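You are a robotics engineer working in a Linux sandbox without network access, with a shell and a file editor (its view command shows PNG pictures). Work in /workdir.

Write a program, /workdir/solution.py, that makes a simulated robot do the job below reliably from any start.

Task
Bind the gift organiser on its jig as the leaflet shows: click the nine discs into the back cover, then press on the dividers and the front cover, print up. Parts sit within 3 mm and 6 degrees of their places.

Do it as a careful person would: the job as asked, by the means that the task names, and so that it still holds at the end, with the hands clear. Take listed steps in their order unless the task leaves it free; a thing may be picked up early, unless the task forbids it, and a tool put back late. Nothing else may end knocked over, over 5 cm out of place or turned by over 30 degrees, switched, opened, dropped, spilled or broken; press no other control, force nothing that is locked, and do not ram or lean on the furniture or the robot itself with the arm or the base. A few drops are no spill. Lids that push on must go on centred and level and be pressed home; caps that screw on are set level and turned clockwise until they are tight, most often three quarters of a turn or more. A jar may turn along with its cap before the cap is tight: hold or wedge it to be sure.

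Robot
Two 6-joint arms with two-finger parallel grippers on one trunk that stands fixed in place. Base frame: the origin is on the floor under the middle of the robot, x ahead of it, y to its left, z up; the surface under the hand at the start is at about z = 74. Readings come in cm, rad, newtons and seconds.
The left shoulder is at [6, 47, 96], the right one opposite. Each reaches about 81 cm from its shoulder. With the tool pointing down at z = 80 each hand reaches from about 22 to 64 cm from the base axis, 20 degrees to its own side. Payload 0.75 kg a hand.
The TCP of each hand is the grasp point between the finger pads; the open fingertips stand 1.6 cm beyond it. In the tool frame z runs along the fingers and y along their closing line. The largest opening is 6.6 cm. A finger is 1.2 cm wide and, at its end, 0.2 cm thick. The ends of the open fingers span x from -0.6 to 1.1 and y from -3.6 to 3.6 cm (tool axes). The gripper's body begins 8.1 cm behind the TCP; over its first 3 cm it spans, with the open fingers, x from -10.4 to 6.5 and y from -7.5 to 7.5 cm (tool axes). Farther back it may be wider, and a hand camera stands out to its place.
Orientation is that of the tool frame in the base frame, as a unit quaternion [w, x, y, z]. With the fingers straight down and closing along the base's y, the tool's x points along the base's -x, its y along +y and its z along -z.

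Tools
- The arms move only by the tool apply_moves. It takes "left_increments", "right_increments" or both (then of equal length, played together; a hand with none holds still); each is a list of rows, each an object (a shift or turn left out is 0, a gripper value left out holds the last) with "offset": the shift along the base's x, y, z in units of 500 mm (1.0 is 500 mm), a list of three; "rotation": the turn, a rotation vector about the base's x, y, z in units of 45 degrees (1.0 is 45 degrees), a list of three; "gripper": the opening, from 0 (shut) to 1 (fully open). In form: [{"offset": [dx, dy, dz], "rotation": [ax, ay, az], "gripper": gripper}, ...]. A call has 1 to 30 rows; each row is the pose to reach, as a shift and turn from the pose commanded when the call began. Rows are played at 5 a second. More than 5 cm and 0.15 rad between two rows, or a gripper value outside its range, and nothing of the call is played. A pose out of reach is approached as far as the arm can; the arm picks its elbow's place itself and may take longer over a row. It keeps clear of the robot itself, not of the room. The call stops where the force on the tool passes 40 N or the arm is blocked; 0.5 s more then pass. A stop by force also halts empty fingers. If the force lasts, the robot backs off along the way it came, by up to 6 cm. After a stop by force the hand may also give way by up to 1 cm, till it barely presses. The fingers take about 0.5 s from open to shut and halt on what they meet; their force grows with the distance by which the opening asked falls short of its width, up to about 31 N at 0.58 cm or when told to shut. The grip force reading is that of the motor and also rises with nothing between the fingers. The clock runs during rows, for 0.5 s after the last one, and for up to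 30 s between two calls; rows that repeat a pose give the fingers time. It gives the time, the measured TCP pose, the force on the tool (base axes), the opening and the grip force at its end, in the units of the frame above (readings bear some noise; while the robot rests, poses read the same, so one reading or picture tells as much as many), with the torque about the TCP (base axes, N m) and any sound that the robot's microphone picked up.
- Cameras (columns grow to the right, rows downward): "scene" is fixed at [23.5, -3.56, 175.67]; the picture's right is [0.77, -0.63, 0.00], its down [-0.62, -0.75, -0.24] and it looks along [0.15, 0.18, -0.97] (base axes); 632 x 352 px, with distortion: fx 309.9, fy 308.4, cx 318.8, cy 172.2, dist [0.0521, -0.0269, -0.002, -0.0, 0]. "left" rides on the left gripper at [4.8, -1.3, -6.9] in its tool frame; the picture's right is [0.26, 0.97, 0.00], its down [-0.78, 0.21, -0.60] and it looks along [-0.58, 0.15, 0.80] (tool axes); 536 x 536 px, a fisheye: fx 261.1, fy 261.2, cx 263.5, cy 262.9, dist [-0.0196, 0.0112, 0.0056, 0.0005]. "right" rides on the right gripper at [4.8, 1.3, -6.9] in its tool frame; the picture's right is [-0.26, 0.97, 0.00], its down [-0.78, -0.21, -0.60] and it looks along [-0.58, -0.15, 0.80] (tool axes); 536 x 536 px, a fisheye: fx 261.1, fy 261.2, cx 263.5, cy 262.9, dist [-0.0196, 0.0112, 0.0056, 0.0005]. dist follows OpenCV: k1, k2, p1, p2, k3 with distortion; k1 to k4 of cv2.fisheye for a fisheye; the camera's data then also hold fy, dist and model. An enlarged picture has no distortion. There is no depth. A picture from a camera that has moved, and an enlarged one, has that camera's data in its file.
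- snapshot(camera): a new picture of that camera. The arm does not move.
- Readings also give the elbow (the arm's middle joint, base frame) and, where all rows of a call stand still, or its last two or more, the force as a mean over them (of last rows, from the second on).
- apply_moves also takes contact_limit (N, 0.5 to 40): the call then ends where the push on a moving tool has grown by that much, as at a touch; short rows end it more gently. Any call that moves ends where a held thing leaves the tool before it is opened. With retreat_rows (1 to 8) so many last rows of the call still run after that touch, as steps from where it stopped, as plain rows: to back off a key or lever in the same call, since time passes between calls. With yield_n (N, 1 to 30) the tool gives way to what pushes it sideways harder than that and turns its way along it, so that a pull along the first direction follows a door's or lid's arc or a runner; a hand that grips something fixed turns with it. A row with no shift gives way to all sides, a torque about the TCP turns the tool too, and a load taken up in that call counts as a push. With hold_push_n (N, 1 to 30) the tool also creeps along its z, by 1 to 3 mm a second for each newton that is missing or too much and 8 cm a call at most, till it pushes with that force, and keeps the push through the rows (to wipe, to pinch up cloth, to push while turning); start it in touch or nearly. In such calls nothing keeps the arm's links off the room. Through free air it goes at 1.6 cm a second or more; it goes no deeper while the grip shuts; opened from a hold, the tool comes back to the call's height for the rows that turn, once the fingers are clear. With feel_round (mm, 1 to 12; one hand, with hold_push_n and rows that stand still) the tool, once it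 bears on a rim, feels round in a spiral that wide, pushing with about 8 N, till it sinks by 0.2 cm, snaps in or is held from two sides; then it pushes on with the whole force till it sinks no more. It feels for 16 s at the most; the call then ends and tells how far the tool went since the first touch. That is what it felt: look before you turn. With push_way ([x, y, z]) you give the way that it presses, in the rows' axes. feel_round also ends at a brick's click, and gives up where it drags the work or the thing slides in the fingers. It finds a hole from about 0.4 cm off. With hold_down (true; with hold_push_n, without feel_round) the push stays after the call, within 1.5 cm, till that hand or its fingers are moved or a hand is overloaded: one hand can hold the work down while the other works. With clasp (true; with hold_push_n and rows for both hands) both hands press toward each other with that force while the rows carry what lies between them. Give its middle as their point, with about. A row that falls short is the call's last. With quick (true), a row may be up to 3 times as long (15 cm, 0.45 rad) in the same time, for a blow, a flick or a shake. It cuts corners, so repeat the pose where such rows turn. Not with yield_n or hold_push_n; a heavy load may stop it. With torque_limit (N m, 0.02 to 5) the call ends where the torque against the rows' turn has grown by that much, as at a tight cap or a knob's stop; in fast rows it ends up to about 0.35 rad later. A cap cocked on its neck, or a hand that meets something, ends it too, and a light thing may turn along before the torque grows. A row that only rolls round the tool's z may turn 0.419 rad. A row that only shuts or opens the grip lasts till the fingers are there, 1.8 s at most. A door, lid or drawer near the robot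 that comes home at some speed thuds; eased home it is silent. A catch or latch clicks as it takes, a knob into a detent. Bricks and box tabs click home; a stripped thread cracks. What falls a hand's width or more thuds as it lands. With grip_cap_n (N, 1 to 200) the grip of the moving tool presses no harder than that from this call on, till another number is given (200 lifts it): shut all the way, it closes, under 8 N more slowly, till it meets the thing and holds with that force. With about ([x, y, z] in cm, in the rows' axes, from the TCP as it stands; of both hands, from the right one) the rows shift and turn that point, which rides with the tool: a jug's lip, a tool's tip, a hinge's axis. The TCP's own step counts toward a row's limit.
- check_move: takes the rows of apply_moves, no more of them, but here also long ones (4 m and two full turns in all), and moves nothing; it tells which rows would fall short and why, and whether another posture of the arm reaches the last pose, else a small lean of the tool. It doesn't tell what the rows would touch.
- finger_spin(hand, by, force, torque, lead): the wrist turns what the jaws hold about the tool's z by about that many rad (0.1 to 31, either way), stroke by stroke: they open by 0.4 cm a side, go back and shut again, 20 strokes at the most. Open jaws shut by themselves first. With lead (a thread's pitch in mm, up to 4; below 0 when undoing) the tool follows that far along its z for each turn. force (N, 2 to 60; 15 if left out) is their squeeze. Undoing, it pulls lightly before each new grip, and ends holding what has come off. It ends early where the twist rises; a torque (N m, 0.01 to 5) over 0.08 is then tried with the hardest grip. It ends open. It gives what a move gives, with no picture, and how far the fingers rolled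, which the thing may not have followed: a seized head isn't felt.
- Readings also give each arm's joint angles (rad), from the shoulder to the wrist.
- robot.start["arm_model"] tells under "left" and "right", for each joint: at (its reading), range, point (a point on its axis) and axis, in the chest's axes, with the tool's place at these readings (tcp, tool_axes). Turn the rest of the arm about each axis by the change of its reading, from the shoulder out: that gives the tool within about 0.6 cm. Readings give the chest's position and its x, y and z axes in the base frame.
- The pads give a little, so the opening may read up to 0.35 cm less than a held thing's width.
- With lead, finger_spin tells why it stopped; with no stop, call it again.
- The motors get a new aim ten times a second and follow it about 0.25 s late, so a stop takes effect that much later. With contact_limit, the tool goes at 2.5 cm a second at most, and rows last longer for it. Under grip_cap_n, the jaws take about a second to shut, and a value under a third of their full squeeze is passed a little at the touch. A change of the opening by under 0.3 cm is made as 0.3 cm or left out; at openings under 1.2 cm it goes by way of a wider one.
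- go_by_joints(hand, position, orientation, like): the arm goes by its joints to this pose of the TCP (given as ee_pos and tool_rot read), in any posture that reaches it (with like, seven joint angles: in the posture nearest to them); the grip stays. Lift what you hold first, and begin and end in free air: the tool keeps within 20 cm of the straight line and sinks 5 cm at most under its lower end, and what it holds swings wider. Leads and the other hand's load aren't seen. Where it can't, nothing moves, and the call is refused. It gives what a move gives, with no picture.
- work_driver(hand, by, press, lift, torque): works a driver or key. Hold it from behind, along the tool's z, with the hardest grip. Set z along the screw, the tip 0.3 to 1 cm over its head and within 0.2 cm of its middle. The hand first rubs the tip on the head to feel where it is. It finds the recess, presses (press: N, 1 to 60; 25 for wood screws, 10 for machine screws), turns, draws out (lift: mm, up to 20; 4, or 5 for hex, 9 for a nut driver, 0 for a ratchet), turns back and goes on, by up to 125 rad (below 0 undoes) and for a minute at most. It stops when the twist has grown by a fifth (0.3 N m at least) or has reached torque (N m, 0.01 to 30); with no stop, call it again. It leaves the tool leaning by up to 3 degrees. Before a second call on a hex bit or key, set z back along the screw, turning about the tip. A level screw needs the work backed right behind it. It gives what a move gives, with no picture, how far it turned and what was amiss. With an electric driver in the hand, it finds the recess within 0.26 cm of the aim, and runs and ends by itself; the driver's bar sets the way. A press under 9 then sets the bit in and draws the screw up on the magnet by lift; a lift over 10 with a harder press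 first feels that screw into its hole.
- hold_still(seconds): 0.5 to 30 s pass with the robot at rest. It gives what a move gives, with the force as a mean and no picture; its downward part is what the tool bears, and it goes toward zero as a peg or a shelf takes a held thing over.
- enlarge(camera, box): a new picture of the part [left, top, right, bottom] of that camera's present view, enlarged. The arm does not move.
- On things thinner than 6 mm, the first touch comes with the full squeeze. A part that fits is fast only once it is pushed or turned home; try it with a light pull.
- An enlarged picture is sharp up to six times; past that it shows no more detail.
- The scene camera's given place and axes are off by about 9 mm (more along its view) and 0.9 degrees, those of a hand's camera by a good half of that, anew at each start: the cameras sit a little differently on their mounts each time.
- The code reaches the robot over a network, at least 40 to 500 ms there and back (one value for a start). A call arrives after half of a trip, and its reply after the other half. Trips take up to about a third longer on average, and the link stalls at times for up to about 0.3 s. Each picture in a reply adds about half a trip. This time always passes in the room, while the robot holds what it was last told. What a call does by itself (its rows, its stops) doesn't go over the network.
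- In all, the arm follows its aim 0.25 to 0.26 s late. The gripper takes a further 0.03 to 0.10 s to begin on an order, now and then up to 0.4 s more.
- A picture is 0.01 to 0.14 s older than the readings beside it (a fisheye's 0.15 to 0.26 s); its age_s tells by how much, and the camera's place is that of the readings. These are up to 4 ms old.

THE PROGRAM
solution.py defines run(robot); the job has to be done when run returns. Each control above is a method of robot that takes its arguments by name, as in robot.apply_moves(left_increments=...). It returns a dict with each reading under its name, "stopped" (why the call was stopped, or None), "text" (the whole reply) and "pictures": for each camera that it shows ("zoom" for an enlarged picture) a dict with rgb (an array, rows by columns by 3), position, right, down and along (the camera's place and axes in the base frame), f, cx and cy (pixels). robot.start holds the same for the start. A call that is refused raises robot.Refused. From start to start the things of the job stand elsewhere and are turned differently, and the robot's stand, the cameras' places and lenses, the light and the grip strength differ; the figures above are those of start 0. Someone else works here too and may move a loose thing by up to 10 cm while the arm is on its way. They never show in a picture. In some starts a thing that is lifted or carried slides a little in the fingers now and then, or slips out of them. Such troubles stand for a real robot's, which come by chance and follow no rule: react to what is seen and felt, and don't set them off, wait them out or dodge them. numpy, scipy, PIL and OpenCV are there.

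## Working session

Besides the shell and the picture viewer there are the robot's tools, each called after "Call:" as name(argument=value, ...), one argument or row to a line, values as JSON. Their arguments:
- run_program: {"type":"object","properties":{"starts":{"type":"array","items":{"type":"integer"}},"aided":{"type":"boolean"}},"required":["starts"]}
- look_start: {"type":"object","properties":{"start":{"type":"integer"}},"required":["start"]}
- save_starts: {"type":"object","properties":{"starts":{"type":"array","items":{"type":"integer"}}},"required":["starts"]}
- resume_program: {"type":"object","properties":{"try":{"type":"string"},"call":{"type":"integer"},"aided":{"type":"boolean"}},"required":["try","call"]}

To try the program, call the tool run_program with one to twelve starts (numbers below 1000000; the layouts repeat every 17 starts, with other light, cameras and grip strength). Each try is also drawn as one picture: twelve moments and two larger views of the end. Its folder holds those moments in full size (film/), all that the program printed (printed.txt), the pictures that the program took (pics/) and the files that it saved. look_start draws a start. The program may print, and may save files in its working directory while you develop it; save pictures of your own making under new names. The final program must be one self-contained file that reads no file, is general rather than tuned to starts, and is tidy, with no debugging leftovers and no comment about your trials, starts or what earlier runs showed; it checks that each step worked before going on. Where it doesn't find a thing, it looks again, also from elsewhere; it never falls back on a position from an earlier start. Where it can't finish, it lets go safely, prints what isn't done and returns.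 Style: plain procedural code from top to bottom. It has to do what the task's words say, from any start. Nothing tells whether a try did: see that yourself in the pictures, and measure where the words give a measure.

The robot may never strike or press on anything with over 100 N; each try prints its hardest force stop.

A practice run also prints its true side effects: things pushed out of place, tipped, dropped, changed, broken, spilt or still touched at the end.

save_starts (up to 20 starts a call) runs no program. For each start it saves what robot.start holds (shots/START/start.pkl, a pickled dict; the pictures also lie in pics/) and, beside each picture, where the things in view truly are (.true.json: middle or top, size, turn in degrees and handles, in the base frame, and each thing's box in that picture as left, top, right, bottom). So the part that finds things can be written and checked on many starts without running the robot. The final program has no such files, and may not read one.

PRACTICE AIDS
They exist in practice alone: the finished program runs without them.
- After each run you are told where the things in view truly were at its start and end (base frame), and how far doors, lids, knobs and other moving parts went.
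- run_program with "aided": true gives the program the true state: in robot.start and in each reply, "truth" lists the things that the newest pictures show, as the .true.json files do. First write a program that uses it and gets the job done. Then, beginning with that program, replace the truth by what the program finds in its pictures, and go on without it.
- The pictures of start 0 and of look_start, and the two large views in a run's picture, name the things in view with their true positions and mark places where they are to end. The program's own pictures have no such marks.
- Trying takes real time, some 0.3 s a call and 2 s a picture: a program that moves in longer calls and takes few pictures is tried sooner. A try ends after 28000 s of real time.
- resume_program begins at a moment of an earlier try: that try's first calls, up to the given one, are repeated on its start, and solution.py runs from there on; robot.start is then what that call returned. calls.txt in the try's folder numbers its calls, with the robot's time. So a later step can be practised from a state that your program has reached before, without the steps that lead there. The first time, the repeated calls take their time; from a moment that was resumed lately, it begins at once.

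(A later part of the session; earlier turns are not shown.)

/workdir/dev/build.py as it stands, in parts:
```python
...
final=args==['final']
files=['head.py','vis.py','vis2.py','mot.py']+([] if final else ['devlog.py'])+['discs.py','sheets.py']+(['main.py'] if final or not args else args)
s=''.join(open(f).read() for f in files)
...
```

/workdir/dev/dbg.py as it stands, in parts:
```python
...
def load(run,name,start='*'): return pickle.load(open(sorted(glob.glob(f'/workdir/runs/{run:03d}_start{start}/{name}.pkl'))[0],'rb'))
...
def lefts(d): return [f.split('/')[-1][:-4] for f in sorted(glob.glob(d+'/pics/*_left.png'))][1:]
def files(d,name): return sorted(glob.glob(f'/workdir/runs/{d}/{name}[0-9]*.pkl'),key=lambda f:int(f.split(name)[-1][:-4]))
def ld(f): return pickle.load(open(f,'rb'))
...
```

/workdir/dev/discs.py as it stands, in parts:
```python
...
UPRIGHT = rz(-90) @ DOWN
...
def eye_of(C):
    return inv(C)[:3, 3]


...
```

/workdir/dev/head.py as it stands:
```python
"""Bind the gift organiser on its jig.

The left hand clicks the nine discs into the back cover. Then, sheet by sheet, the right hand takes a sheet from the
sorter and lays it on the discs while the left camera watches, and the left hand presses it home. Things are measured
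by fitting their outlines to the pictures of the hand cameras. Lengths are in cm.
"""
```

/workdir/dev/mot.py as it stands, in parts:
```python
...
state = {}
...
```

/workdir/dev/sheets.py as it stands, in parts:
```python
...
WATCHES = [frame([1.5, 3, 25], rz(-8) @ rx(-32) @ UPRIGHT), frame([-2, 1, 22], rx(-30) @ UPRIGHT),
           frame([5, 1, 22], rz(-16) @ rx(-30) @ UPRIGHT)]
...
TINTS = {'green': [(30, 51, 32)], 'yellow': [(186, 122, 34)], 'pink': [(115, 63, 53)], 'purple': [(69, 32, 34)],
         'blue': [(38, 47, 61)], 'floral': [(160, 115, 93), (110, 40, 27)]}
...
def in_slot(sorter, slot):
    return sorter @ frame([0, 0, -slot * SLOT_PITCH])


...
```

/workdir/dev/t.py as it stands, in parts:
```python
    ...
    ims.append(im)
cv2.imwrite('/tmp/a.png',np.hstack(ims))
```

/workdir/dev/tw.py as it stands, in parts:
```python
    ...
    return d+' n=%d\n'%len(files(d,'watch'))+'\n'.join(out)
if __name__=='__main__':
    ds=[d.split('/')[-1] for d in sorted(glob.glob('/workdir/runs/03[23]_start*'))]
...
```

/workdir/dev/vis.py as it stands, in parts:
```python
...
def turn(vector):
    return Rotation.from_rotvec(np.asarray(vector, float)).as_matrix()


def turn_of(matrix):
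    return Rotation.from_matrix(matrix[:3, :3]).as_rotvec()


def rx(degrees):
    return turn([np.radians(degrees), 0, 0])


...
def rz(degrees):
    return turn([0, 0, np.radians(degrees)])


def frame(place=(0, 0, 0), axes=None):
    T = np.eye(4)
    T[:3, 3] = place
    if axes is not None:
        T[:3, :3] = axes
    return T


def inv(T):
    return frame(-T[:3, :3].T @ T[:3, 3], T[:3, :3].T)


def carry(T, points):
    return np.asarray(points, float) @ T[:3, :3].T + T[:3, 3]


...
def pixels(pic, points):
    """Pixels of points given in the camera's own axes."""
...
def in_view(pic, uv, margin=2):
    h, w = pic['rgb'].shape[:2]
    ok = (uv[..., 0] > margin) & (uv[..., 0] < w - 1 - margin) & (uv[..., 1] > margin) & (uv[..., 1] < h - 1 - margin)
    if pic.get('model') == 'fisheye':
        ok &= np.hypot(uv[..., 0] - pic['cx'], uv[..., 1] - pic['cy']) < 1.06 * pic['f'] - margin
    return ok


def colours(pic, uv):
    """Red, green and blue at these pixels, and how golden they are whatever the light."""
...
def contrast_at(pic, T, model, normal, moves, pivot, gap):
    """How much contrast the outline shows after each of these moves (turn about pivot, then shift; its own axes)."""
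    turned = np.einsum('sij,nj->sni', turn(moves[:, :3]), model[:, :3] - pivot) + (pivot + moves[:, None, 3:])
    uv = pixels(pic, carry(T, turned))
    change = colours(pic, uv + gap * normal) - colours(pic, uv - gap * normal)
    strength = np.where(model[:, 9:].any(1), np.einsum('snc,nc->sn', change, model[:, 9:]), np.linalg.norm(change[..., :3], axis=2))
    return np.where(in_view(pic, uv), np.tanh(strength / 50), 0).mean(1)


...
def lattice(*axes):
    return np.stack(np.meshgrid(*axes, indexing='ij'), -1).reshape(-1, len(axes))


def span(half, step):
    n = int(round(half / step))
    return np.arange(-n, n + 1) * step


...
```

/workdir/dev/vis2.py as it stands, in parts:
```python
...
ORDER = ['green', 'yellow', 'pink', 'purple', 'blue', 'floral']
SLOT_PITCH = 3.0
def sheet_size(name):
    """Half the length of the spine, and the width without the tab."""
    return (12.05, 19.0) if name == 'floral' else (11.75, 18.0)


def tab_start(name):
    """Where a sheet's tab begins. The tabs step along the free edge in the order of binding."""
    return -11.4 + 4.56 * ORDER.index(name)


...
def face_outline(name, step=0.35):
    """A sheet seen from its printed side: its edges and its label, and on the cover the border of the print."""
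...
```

```bash
cd /workdir/dev && cat > fallen.py <<'E'


# ---------------------------------------------------------------- finding a sheet that has slipped from the fingers

SURVEYS = [WATCHES[0], frame([1.5, 0, 36], rz(-8) @ rx(-18) @ UPRIGHT), frame([-13, -2, 26], rz(14) @ rx(-26) @ UPRIGHT)]


def covers(name, points, margin=0):
    """Which of these points in a sheet's plane lie on it."""
    half, width = sheet_size(name)
    x, y = points[:, 0], points[:, 1]
    on_tab = (np.abs(x - tab_start(name) - 2.3) < 2.3 + margin) & (name != 'floral')
    return (np.abs(x) < half + margin) & (y < margin) & (y > -width - on_tab - margin)


def sheet_maps(pic, name):
    """For each pixel: how like this sheet it looks (-1 to 1), and how deep in the sorter another one stands there."""
    shades = np.log(cv2.GaussianBlur(np.asarray(pic['rgb'], np.float32), (0, 0), 2.5 if name == 'floral' else 0.8) + 8)

    def likeness(tint):
        apart = shades - tint
        return np.exp(-(apart.var(2) / 0.1 ** 2 + apart.mean(2) ** 2 / 0.6 ** 2))

    own = likeness(np.log(np.mean(TINTS[name], 0) + 8) + state['light'])
    rival, depth = np.full(own.shape, 0.25), np.full(own.shape, np.inf, np.float32)
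    face = lattice(span(12.5, 0.1), span(10, 0.1) - 9.5, [0])
    for slot, other in sorted(state['slots'].items(), reverse=True):
        u, v = pixels(pic, carry(pic['eye'] @ in_slot(state['sorter'], slot), face[covers(other, face)])).round().astype(int).T
        depth[np.clip(v, 0, len(depth) - 1), np.clip(u, 0, len(depth) - 1)] = slot * SLOT_PITCH
    for slot, other in state['slots'].items():
        shown = depth == slot * SLOT_PITCH
        if shown.any():
            rival[shown] += 2 * likeness(np.median(shades[shown], 0))[shown]
    return np.dstack([cv2.GaussianBlur((own - rival) / (own + rival), (0, 0), 1), np.minimum(depth, 99)]).astype(np.float32)


def coverage(views, name, turns, places):
    """For poses of a sheet in the sorter's frame: how much of its colour it would cover in the views, less all else."""
    points = lattice(span(13, 1.0), np.r_[np.arange(-20.25, -15, 0.5), np.arange(-14.5, 1, 1.0)], [0])
    points = points[covers(name, points, 1.2)]
    area = np.where(points[:, 1] < -15, 0.5, 1.0)
    on = covers(name, points)
    where = np.einsum('sij,nj->sni', turns, points) + places[:, None]
    total = 0
    for pic, maps in views:
        C = pic['eye'] @ state['sorter']
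        uv = pixels(pic, carry(C, where))
        like, depth = np.moveaxis(cv2.remap(maps, uv.astype(np.float32), None, cv2.INTER_NEAREST), -1, 0)
        rays = eye_of(C) - where
        size = np.maximum(np.einsum('sni,si->sn', rays, turns[:, :, 2]), 0) / np.linalg.norm(rays, axis=2) ** 3 * 45 ** 2
        shown = in_view(pic, uv) & (-where[..., 2] < depth)
        total += (np.where(on, like, -0.5 * np.maximum(like, 0)) * shown * size * area).sum(1)
    return total / len(views)


def search_fallen(views, name, slot):
    """The pose in which a sheet best matches its colour in the views: the best of many tries breed the next ones."""
    rng = np.random.default_rng(0)
    pivot = np.array([0, -14, 0])
    sigma = np.r_[np.radians([14, 5, 9]), 3, 3, 4]
    middle = pivot + [0, -3, -slot * SLOT_PITCH]
    moves = rng.normal(size=(3000, 6)) * sigma
    for n in range(12):
        turns = turn(moves[:, :3])
        scores = coverage(views, name, turns, middle + moves[:, 3:] - turns @ pivot) - 0.3 * ((moves / sigma) ** 2).sum(1)
        best = moves[np.argsort(-scores)[:40]]
        a, b, c = best[rng.integers(len(best), size=(3, 500))]
        moves = np.vstack([best, a + 0.6 * (b - c) + rng.normal(size=a.shape) * sigma * 0.25 * 0.75 ** n])
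    return state['sorter'] @ frame(middle + best[0, 3:], turn(best[0, :3])) @ frame(-pivot), scores.max()
E
cat > tf.py <<'E'
import sys,time
src=''.join(open(f).read() for f in ['vis.py','vis2.py','mot.py','discs.py','sheets.py','fallen.py'])
exec(src)
import pickle,glob
np.set_printoptions(precision=2,suppress=True,linewidth=170)
def P(*a): pass
def save(*a): pass
def vec(T): return np.r_[np.degrees(turn_of(T)),T[:3,3]]
def ld(f): return pickle.load(open(f,'rb'))
def files(d,name): return sorted(glob.glob(f'/workdir/runs/{d}/{name}[0-9]*.pkl'),key=lambda f:int(f.split(name)[-1][:-4]))
def light_of(d):
    zoom,eye,sorter=ld(f'/workdir/runs/{d}/names0.pkl')
    strip = lattice(span(10.5, 0.2), [-17.72], [0.35])
    return np.mean([np.median(np.log(colours(zoom, pixels(zoom, carry(eye @ in_slot(sorter, k), strip)))[:, :3] + 8), 0) - np.log(np.array(TINTS[n])+8).mean(0) for k, n in enumerate(ORDER)], 0)
def draw(views,name,S,box=(130,130,400,400),k=1.5):
    out=[]
    for pic,m in views:
        im=cv2.resize(np.ascontiguousarray(pic['rgb'][...,::-1]),None,fx=k,fy=k,interpolation=cv2.INTER_CUBIC)
        for p in pixels(pic,carry(pic['eye']@S,face_outline(name,0.8)[:,:3])): cv2.circle(im,tuple(int(round(x)) for x in (p+.5)*k-.5),1,(0,255,0),-1)
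        mm=cv2.cvtColor(cv2.resize(np.uint8(127+127*m[...,0]),None,fx=k,fy=k),cv2.COLOR_GRAY2BGR)
        b=[int(x*k) for x in box]
        out+=[im[b[1]:b[3],b[0]:b[2]],mm[b[1]:b[3],b[0]:b[2]]]
    return out
def sheet(rows,f='/tmp/a.png'):
    w=max(sum(i.shape[1] for i in r) for r in rows)
    cv2.imwrite(f,np.vstack([np.pad(np.hstack(r),((0,0),(0,w-sum(i.shape[1] for i in r)),(0,0))) for r in rows]))
if __name__=='__main__':
    rows=[]
    for d,name,slot,sn in (('042_start189','pink',4,11),('042_start192','pink',4,11)):
        state.update(ld(f'/workdir/runs/{d}/state{sn}.pkl')); state['light']=light_of(d); del state['slots'][slot]
        pic=ld(files(d,'sheet')[-1])[0]
        t=time.time(); views=[(pic,sheet_maps(pic,name))]
        S,sc=search_fallen(views,name,slot); print(d,sc,vec(inv(in_slot(state['sorter'],slot))@S),carry(state['jig']@S,[0,-9.5,0]),time.time()-t)
        rows+=draw(views,name,S)
    rows=[rows]
    name,st,tr,ps=ld('/workdir/runs/044_start2/fall0.pkl'); state.update(st); state['light']=light_of('044_start2'); del state['slots'][3]
    t=time.time(); views=[(p,sheet_maps(p,name)) for p in ps[:3]]
    S,sc=search_fallen(views,name,3); print(sc,vec(inv(in_slot(state['sorter'],3))@S),time.time()-t)
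    rows.append(draw(views,name,S)[2:])
    r=[]
    for d in ('042_start187','042_start195'):
        state.update(ld(f'/workdir/runs/{d}/state14.pkl')); state['light']=light_of(d); state['slots']={}
        pic=[x[0] for x in map(ld,files(d,'sheet')) if x[3]=='floral'][0]
        views=[(pic,sheet_maps(pic,'floral'))]
        S,sc=search_fallen(views,'floral',5); print(d,sc,vec(inv(in_slot(state['sorter'],5))@S))
        r+=draw(views,'floral',S)
    sheet(rows+[r])
E
python3 tf.py
```

```text
042_start189 6.84415794490751 [ 4.8  -0.76 16.42 -4.06 -2.7  -2.15] [ 36.97 -25.26  87.15] 1.1058261394500732
042_start192 1.3412897026518544 [-4.28 -0.51  0.53 -3.88 -0.3  -4.67] [ 34.17 -26.93  85.12] 0.8436639308929443
2.282153300117564 [-1.03 -0.6  -1.79  0.54  0.36  0.31] 2.3772101402282715
042_start187 -5.255826079309154 [-45.31   4.27   1.29  -0.21   5.29 -12.58]
042_start195 -8.476716415266464 [-72.79  -0.36   0.39  -0.3   -9.84 -11.62]
```

View /tmp/a.png

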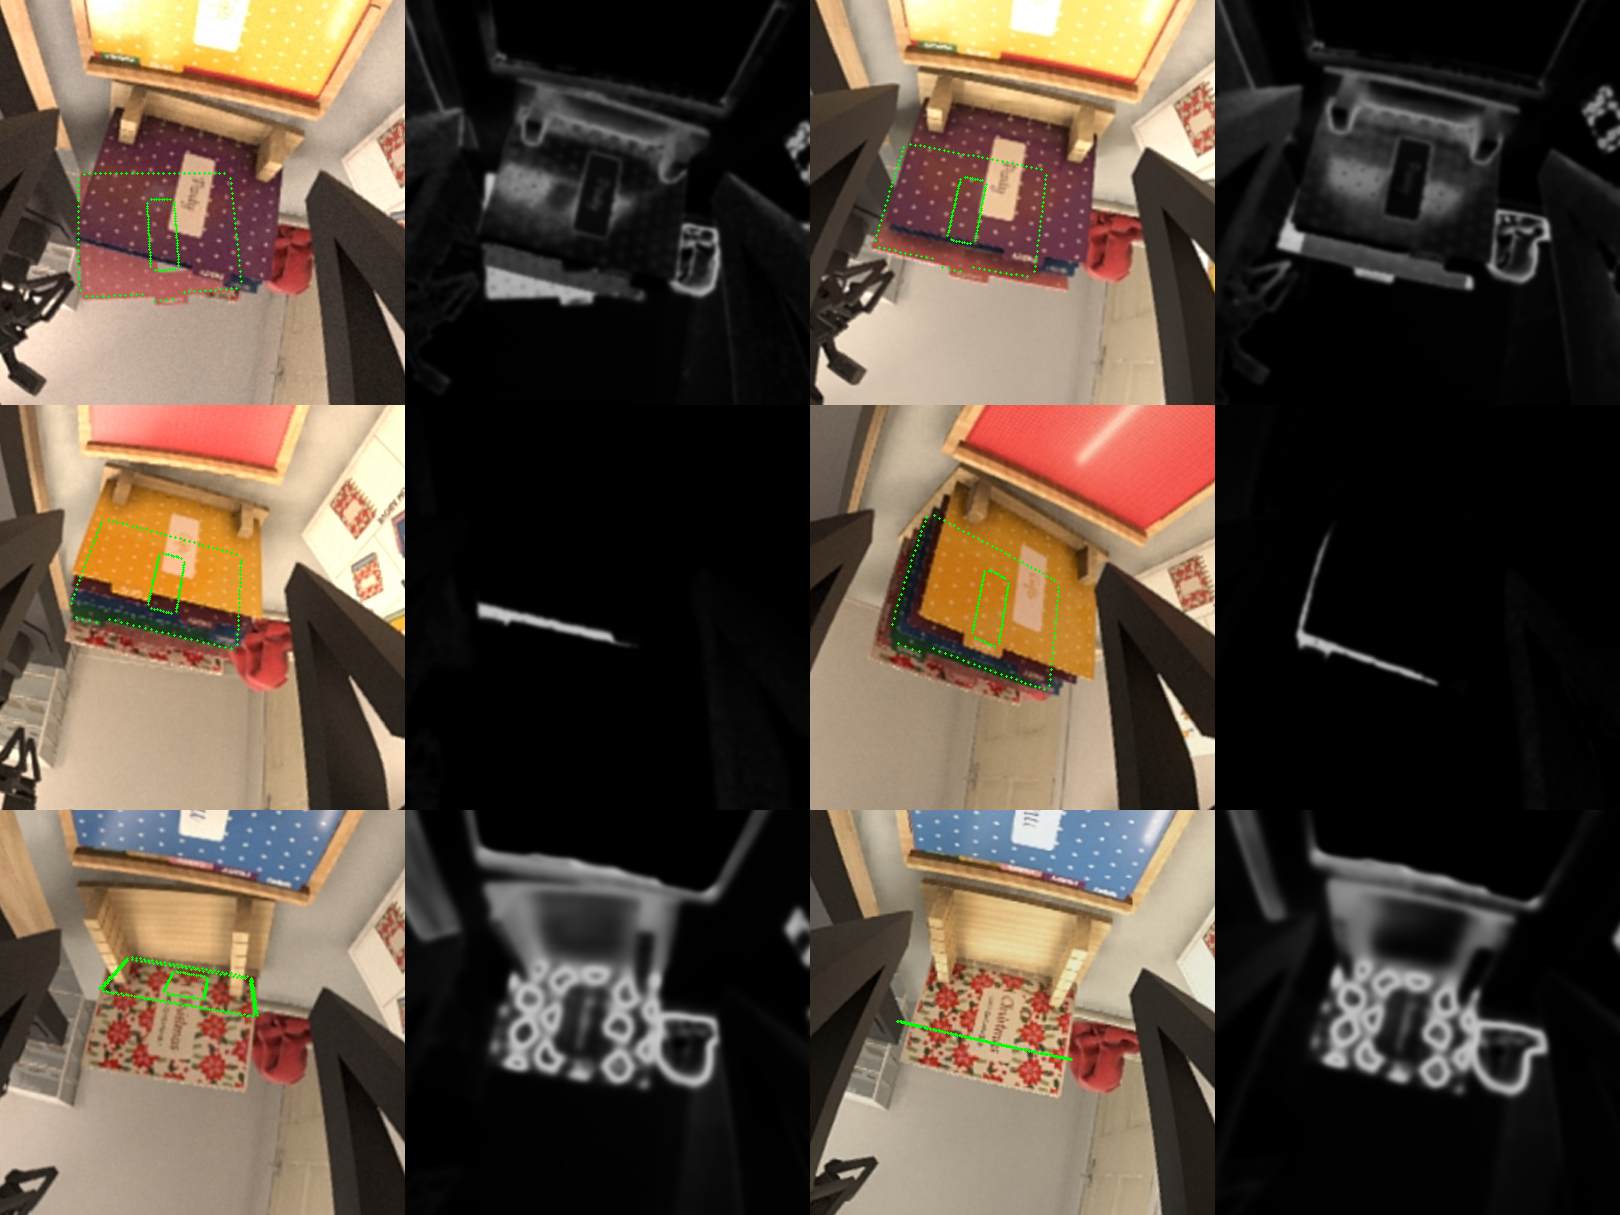

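```bash
cd /workdir/dev && python3 - <<'E'
s=open('fallen.py').read()
a=s.index('def sheet_maps'); b=s.index('def coverage')
s=s[:a]+'''def sheet_maps(pic, name):
    """For each pixel: how like this divider it looks (-1 to 1), and how deep in the sorter another sheet stands there."""
    shades = np.log(cv2.GaussianBlur(np.asarray(pic['rgb'], np.float32), (0, 0), 0.8) + 8) - state['light']

    def likeness(name):
        apart = shades - np.log(np.array(TINTS[name][-1]) + 8)
        return np.exp(-(apart.var(2) / 0.12 ** 2 + apart.mean(2) ** 2 / 0.6 ** 2))

    own = likeness(name)
    rival, depth = np.full(own.shape, 0.2), np.full(own.shape, 99.0)
    face = lattice(span(12.5, 0.05), span(10, 0.05) - 9.5, [0])
    for slot, other in sorted(state['slots'].items(), reverse=True):
        uv = pixels(pic, carry(pic['eye'] @ in_slot(state['sorter'], slot), face[covers(other, face)]))
        u, v = np.clip(uv.round().astype(int), 0, len(depth) - 1).T
        depth[v, u], rival[v, u] = slot * SLOT_PITCH, 0.2 + likeness(other)[v, u]
    return np.dstack([cv2.GaussianBlur((own - rival) / (own + rival), (0, 0), 1), depth]).astype(np.float32)


'''+s[b:]
open('fallen.py','w').write(s)
s=open('tf.py').read()
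s=s.replace("""        state.update(ld(f'/workdir/runs/{d}/state14.pkl')); state['light']=light_of(d); state['slots']={}
        pic=[x[0] for x in map(ld,files(d,'sheet')) if x[3]=='floral'][0]
        views=[(pic,sheet_maps(pic,'floral'))]
        S,sc=search_fallen(views,'floral',5); print(d,sc,vec(inv(in_slot(state['sorter'],5))@S))
        r+=draw(views,'floral',S)
    sheet(rows+[r])""","""      r=[]
      for sn,name,slot in ((10,'yellow',0),(12,'purple',1),(13,'blue',2)):
        state.update(ld(f'/workdir/runs/{d}/state{sn}.pkl')); state['light']=light_of(d); del state['slots'][slot]
        pic=[x[0] for x in map(ld,files(d,'sheet')) if x[3]==name][0]
        views=[(pic,sheet_maps(pic,name))]
        S,sc=search_fallen(views,name,slot); print(d,sc,vec(inv(in_slot(state['sorter'],slot))@S))
        r+=draw(views,name,S,k=1)
      rows.append(r)
    sheet(rows)""")
open('tf.py','w').write(s)
E
python3 tf.py
```

```text
042_start189 29.009725694023704 [ 0.96  1.57 14.83 -3.53 -3.54 -0.06] [ 37.63 -22.66  88.09] 1.1529722213745117
042_start192 25.21004749464302 [-17.38   2.37   0.01  -1.45  -3.61   1.2 ] [ 37.16 -19.13  88.03] 0.9983501434326172
4.249428307086808 [-3.49 -1.69 -1.7   0.28  0.28 -0.3 ] 2.7223777770996094
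042_start187 51.6257351083583 [-4.47 -1.27  0.77 -0.1  -0.31 -1.01]
042_start187 65.34036653922178 [-7.3   0.35 -0.36  0.36 -0.21 -0.27]
042_start187 45.75847773610363 [-26.48   1.99   1.59  -0.33  -2.42  -5.38]
042_start195 58.50173033889133 [-4.09 -7.32 -0.74  0.16  0.48 -1.85]
042_start195 31.15278339987516 [ 0.97 10.29  1.08  1.74  1.51 -3.49]
042_start195 16.30349652205011 [-10.89  11.64   3.65  -3.1    1.9  -11.32]
```

View /tmp/a.png

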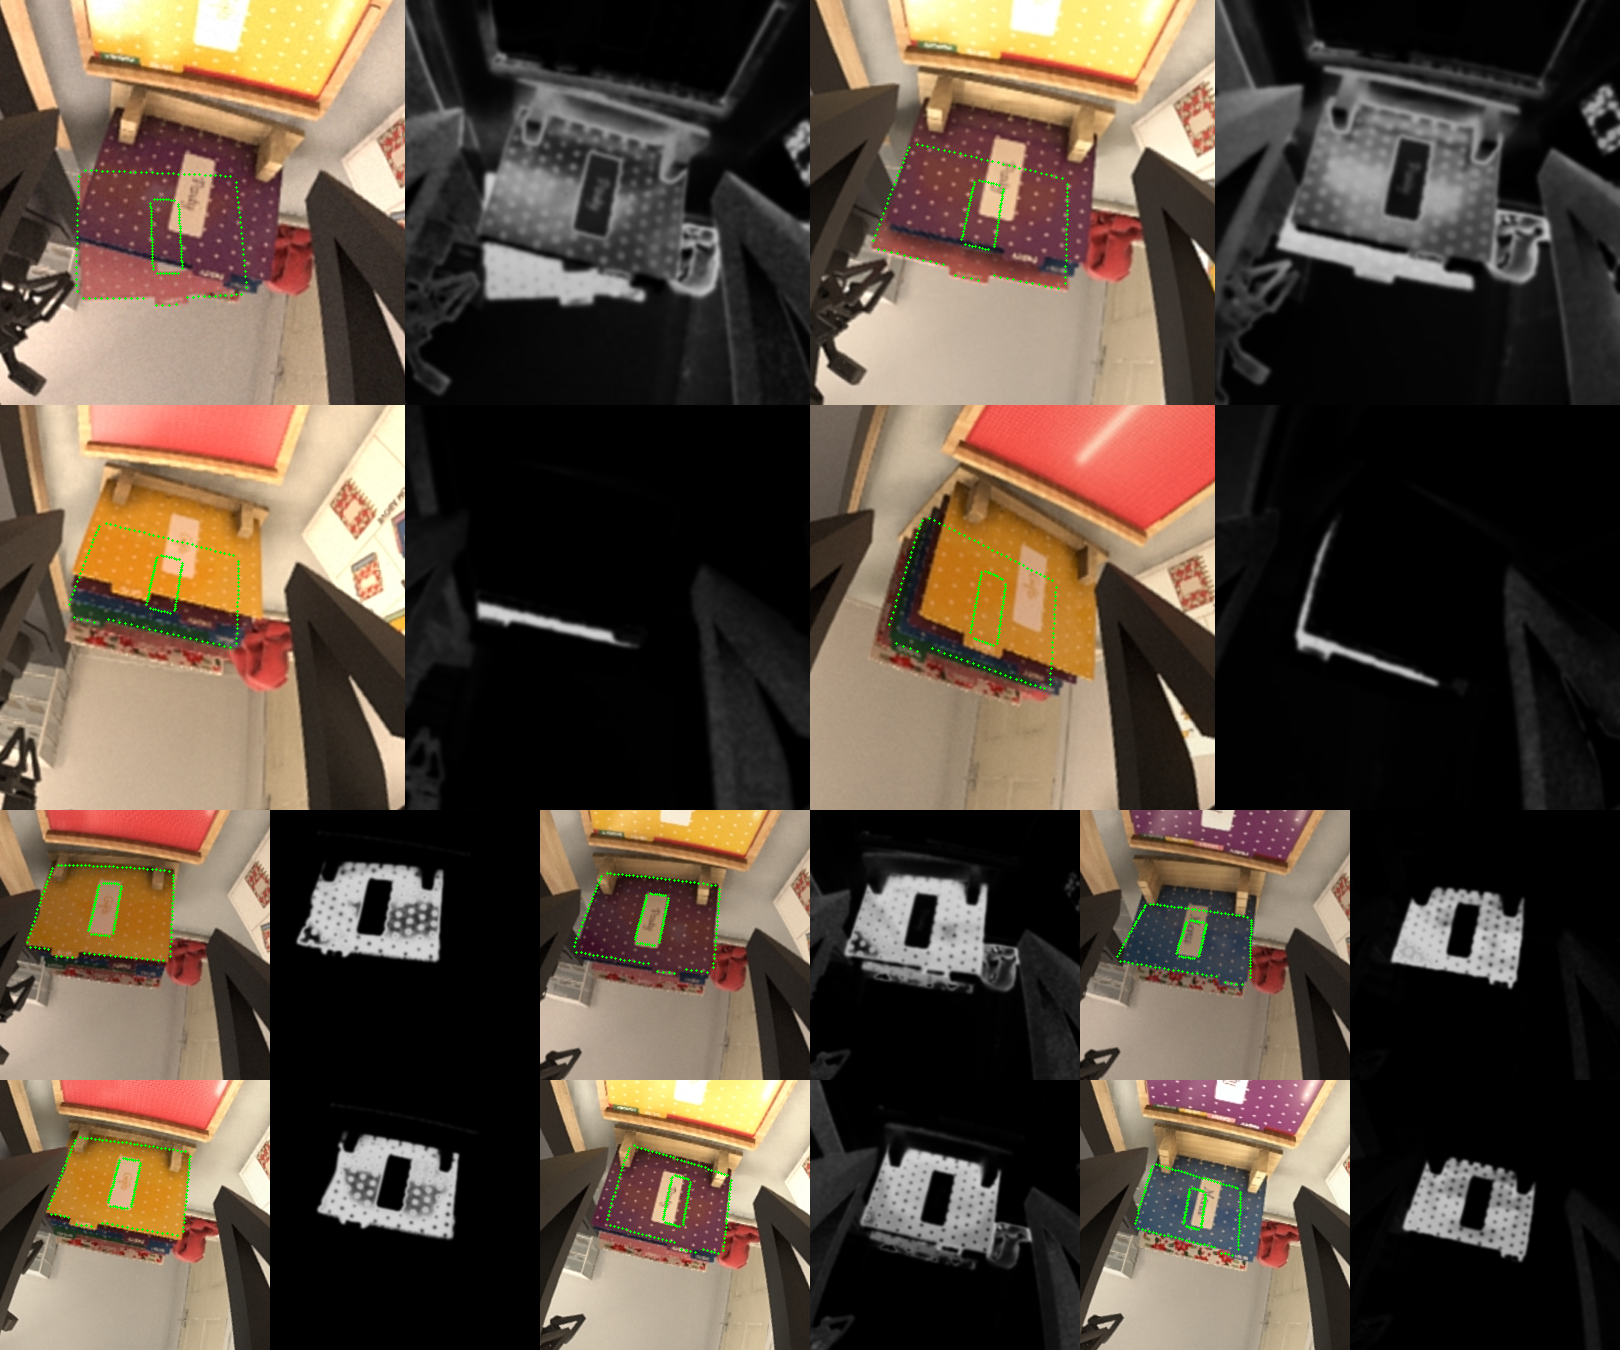

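```bash
cd /workdir/dev; ls -la; cat build.py; wc -l *.py
```

```text
total 356
drwxr-xr-x 2 agent agent  4096 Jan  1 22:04 .
drwxr-xr-x 7 agent agent  4096 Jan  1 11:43 ..
-rw-r--r-- 1 agent agent  1010 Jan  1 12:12 an1.py
-rw-r--r-- 1 agent agent  1340 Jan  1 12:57 an2.py
-rw-r--r-- 1 agent agent   847 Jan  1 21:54 build.py
-rw-r--r-- 1 agent agent  1710 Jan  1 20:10 dbg.py
-rw-r--r-- 1 agent agent  1576 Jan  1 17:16 devlog.py
-rw-r--r-- 1 agent agent  9636 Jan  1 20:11 discs.py
-rw-r--r-- 1 agent agent  9636 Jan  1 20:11 discs_032.bak
-rw-r--r-- 1 agent agent  1076 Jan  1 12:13 e1.py
-rw-r--r-- 1 agent agent   924 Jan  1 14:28 e10.py
-rw-r--r-- 1 agent agent   564 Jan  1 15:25 e11.py
-rw-r--r-- 1 agent agent   634 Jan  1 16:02 e12.py
-rw-r--r-- 1 agent agent   817 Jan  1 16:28 e13.py
-rw-r--r-- 1 agent agent   152 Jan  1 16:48 e14.py
-rw-r--r-- 1 agent agent   971 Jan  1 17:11 e15.py
-rw-r--r-- 1 agent agent  1786 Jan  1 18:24 e16.py
-rw-r--r-- 1 agent agent  1797 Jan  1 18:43 e17.py
-rw-r--r-- 1 agent agent   889 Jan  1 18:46 e18.py
-rw-r--r-- 1 agent agent  1570 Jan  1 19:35 e19.py
-rw-r--r-- 1 agent agent  2755 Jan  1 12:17 e2.py
-rw-r--r-- 1 agent agent   481 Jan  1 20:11 e20.py
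-rw-r--r-- 1 agent agent  1020 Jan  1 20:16 e21.py
-rw-r--r-- 1 agent agent  1035 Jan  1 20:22 e22.py
-rw-r--r-- 1 agent agent  1114 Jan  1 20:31 e23.py
-rw-r--r-- 1 agent agent   235 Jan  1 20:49 e24.py
-rw-r--r-- 1 agent agent   618 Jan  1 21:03 e25.py
-rw-r--r-- 1 agent agent   958 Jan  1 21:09 e26.py
-rw-r--r-- 1 agent agent   439 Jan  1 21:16 e27.py
-rw-r--r-- 1 agent agent   527 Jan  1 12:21 e3.py
-rw-r--r-- 1 agent agent  1957 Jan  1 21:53 e30.py
-rw-r--r-- 1 agent agent   842 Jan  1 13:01 e4.py
-rw-r--r-- 1 agent agent   336 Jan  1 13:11 e5.py
-rw-r--r-- 1 agent agent  1294 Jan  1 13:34 e6.py
-rw-r--r-- 1 agent agent   664 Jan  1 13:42 e7.py
-rw-r--r-- 1 agent agent  1284 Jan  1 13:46 e8.py
-rw-r--r-- 1 agent agent  1088 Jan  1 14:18 e9.py
-rw-r--r-- 1 agent agent  3524 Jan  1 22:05 fallen.py
-rw-r--r-- 1 agent agent   898 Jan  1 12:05 fing.py
-rw-r--r-- 1 agent agent  1727 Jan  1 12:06 fing2.py
-rw-r--r-- 1 agent agent  2554 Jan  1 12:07 fing3.py
-rw-r--r-- 1 agent agent  1365 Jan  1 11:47 geo.py
-rw-r--r-- 1 agent agent   361 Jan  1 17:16 head.py
-rw-r--r-- 1 agent agent  1679 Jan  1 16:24 ik.py
-rw-r--r-- 1 agent agent  2458 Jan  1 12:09 jig1.py
-rw-r--r-- 1 agent agent   487 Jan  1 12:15 kin.py
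-rwxr-xr-x 1 agent agent   168 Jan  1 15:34 lg.sh
-rw-r--r-- 1 agent agent  2400 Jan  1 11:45 lib0.py
-rw-r--r-- 1 agent agent  1932 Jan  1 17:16 main.py
-rw-r--r-- 1 agent agent   679 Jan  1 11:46 mont.py
-rw-r--r-- 1 agent agent  7107 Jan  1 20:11 mot.py
-rw-r--r-- 1 agent agent   235 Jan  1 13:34 res.py
-rw-r--r-- 1 agent agent 20215 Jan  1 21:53 sheets.py
-rw-r--r-- 1 agent agent 17998 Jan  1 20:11 sheets_032.bak
-rw-r--r-- 1 agent agent 19925 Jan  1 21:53 sheets_042.bak
-rw-r--r-- 1 agent agent   981 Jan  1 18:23 st.py
-rw-r--r-- 1 agent agent  1086 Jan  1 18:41 st2.py
-rw-r--r-- 1 agent agent   570 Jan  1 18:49 st3.py
-rw-r--r-- 1 agent agent  1128 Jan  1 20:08 st4.py
-rw-r--r-- 1 agent agent   219 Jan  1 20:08 t.py
-rw-r--r-- 1 agent agent  2964 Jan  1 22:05 tf.py
-rw-r--r-- 1 agent agent  1102 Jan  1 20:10 tw.out
-rw-r--r-- 1 agent agent   783 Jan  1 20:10 tw.py
-rw-r--r-- 1 agent agent 17499 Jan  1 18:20 vis.py
-rw-r--r-- 1 agent agent  3049 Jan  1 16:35 vis2.py
import sys,re
args=sys.argv[1:]
final=args==['final']
files=['head.py','vis.py','vis2.py','mot.py']+([] if final else ['devlog.py'])+['discs.py','sheets.py']+(['main.py'] if final or not args else args)
s=''.join(open(f).read() for f in files)
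if final: s=''.join(l for l in s.splitlines(True) if not l.rstrip().endswith('#D'))
open('../solution.py','w').write(s)
compile(s,'solution.py','exec')
print(len(s.splitlines()),'lines')
import symtable,builtins
top=symtable.symtable(s,'solution.py','exec')
known={x.get_name() for x in top.get_symbols() if x.is_assigned() or x.is_imported() or x.is_namespace()}|set(dir(builtins))
def walk(t):
    for x in t.get_symbols():
        if x.is_global() and x.is_referenced() and x.get_name() not in known: print('UNDEFINED',x.get_name(),'in',t.get_name())
    for c in t.get_children(): walk(c)
walk(top)
    20 an1.py
    23 an2.py
    17 build.py
    28 dbg.py
    25 devlog.py
   246 discs.py
    22 e1.py
    19 e10.py
     9 e11.py
    16 e12.py
    17 e13.py
     4 e14.py
    19 e15.py
    38 e16.py
    38 e17.py
    22 e18.py
    36 e19.py
    50 e2.py
    14 e20.py
    25 e21.py
    26 e22.py
    27 e23.py
     8 e24.py
    16 e25.py
    24 e26.py
    11 e27.py
    12 e3.py
    43 e30.py
    15 e4.py
     8 e5.py
    28 e6.py
    17 e7.py
    30 e8.py
    27 e9.py
    66 fallen.py
    22 fing.py
    38 fing2.py
    50 fing3.py
    29 geo.py
     6 head.py
    33 ik.py
    50 jig1.py
    11 kin.py
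    46 lib0.py
    55 main.py
    13 mont.py
   177 mot.py
     4 res.py
   461 sheets.py
    16 st.py
    18 st2.py
    10 st3.py
    19 st4.py
     7 t.py
    50 tf.py
    17 tw.py
   376 vis.py
    65 vis2.py
  2619 total
```

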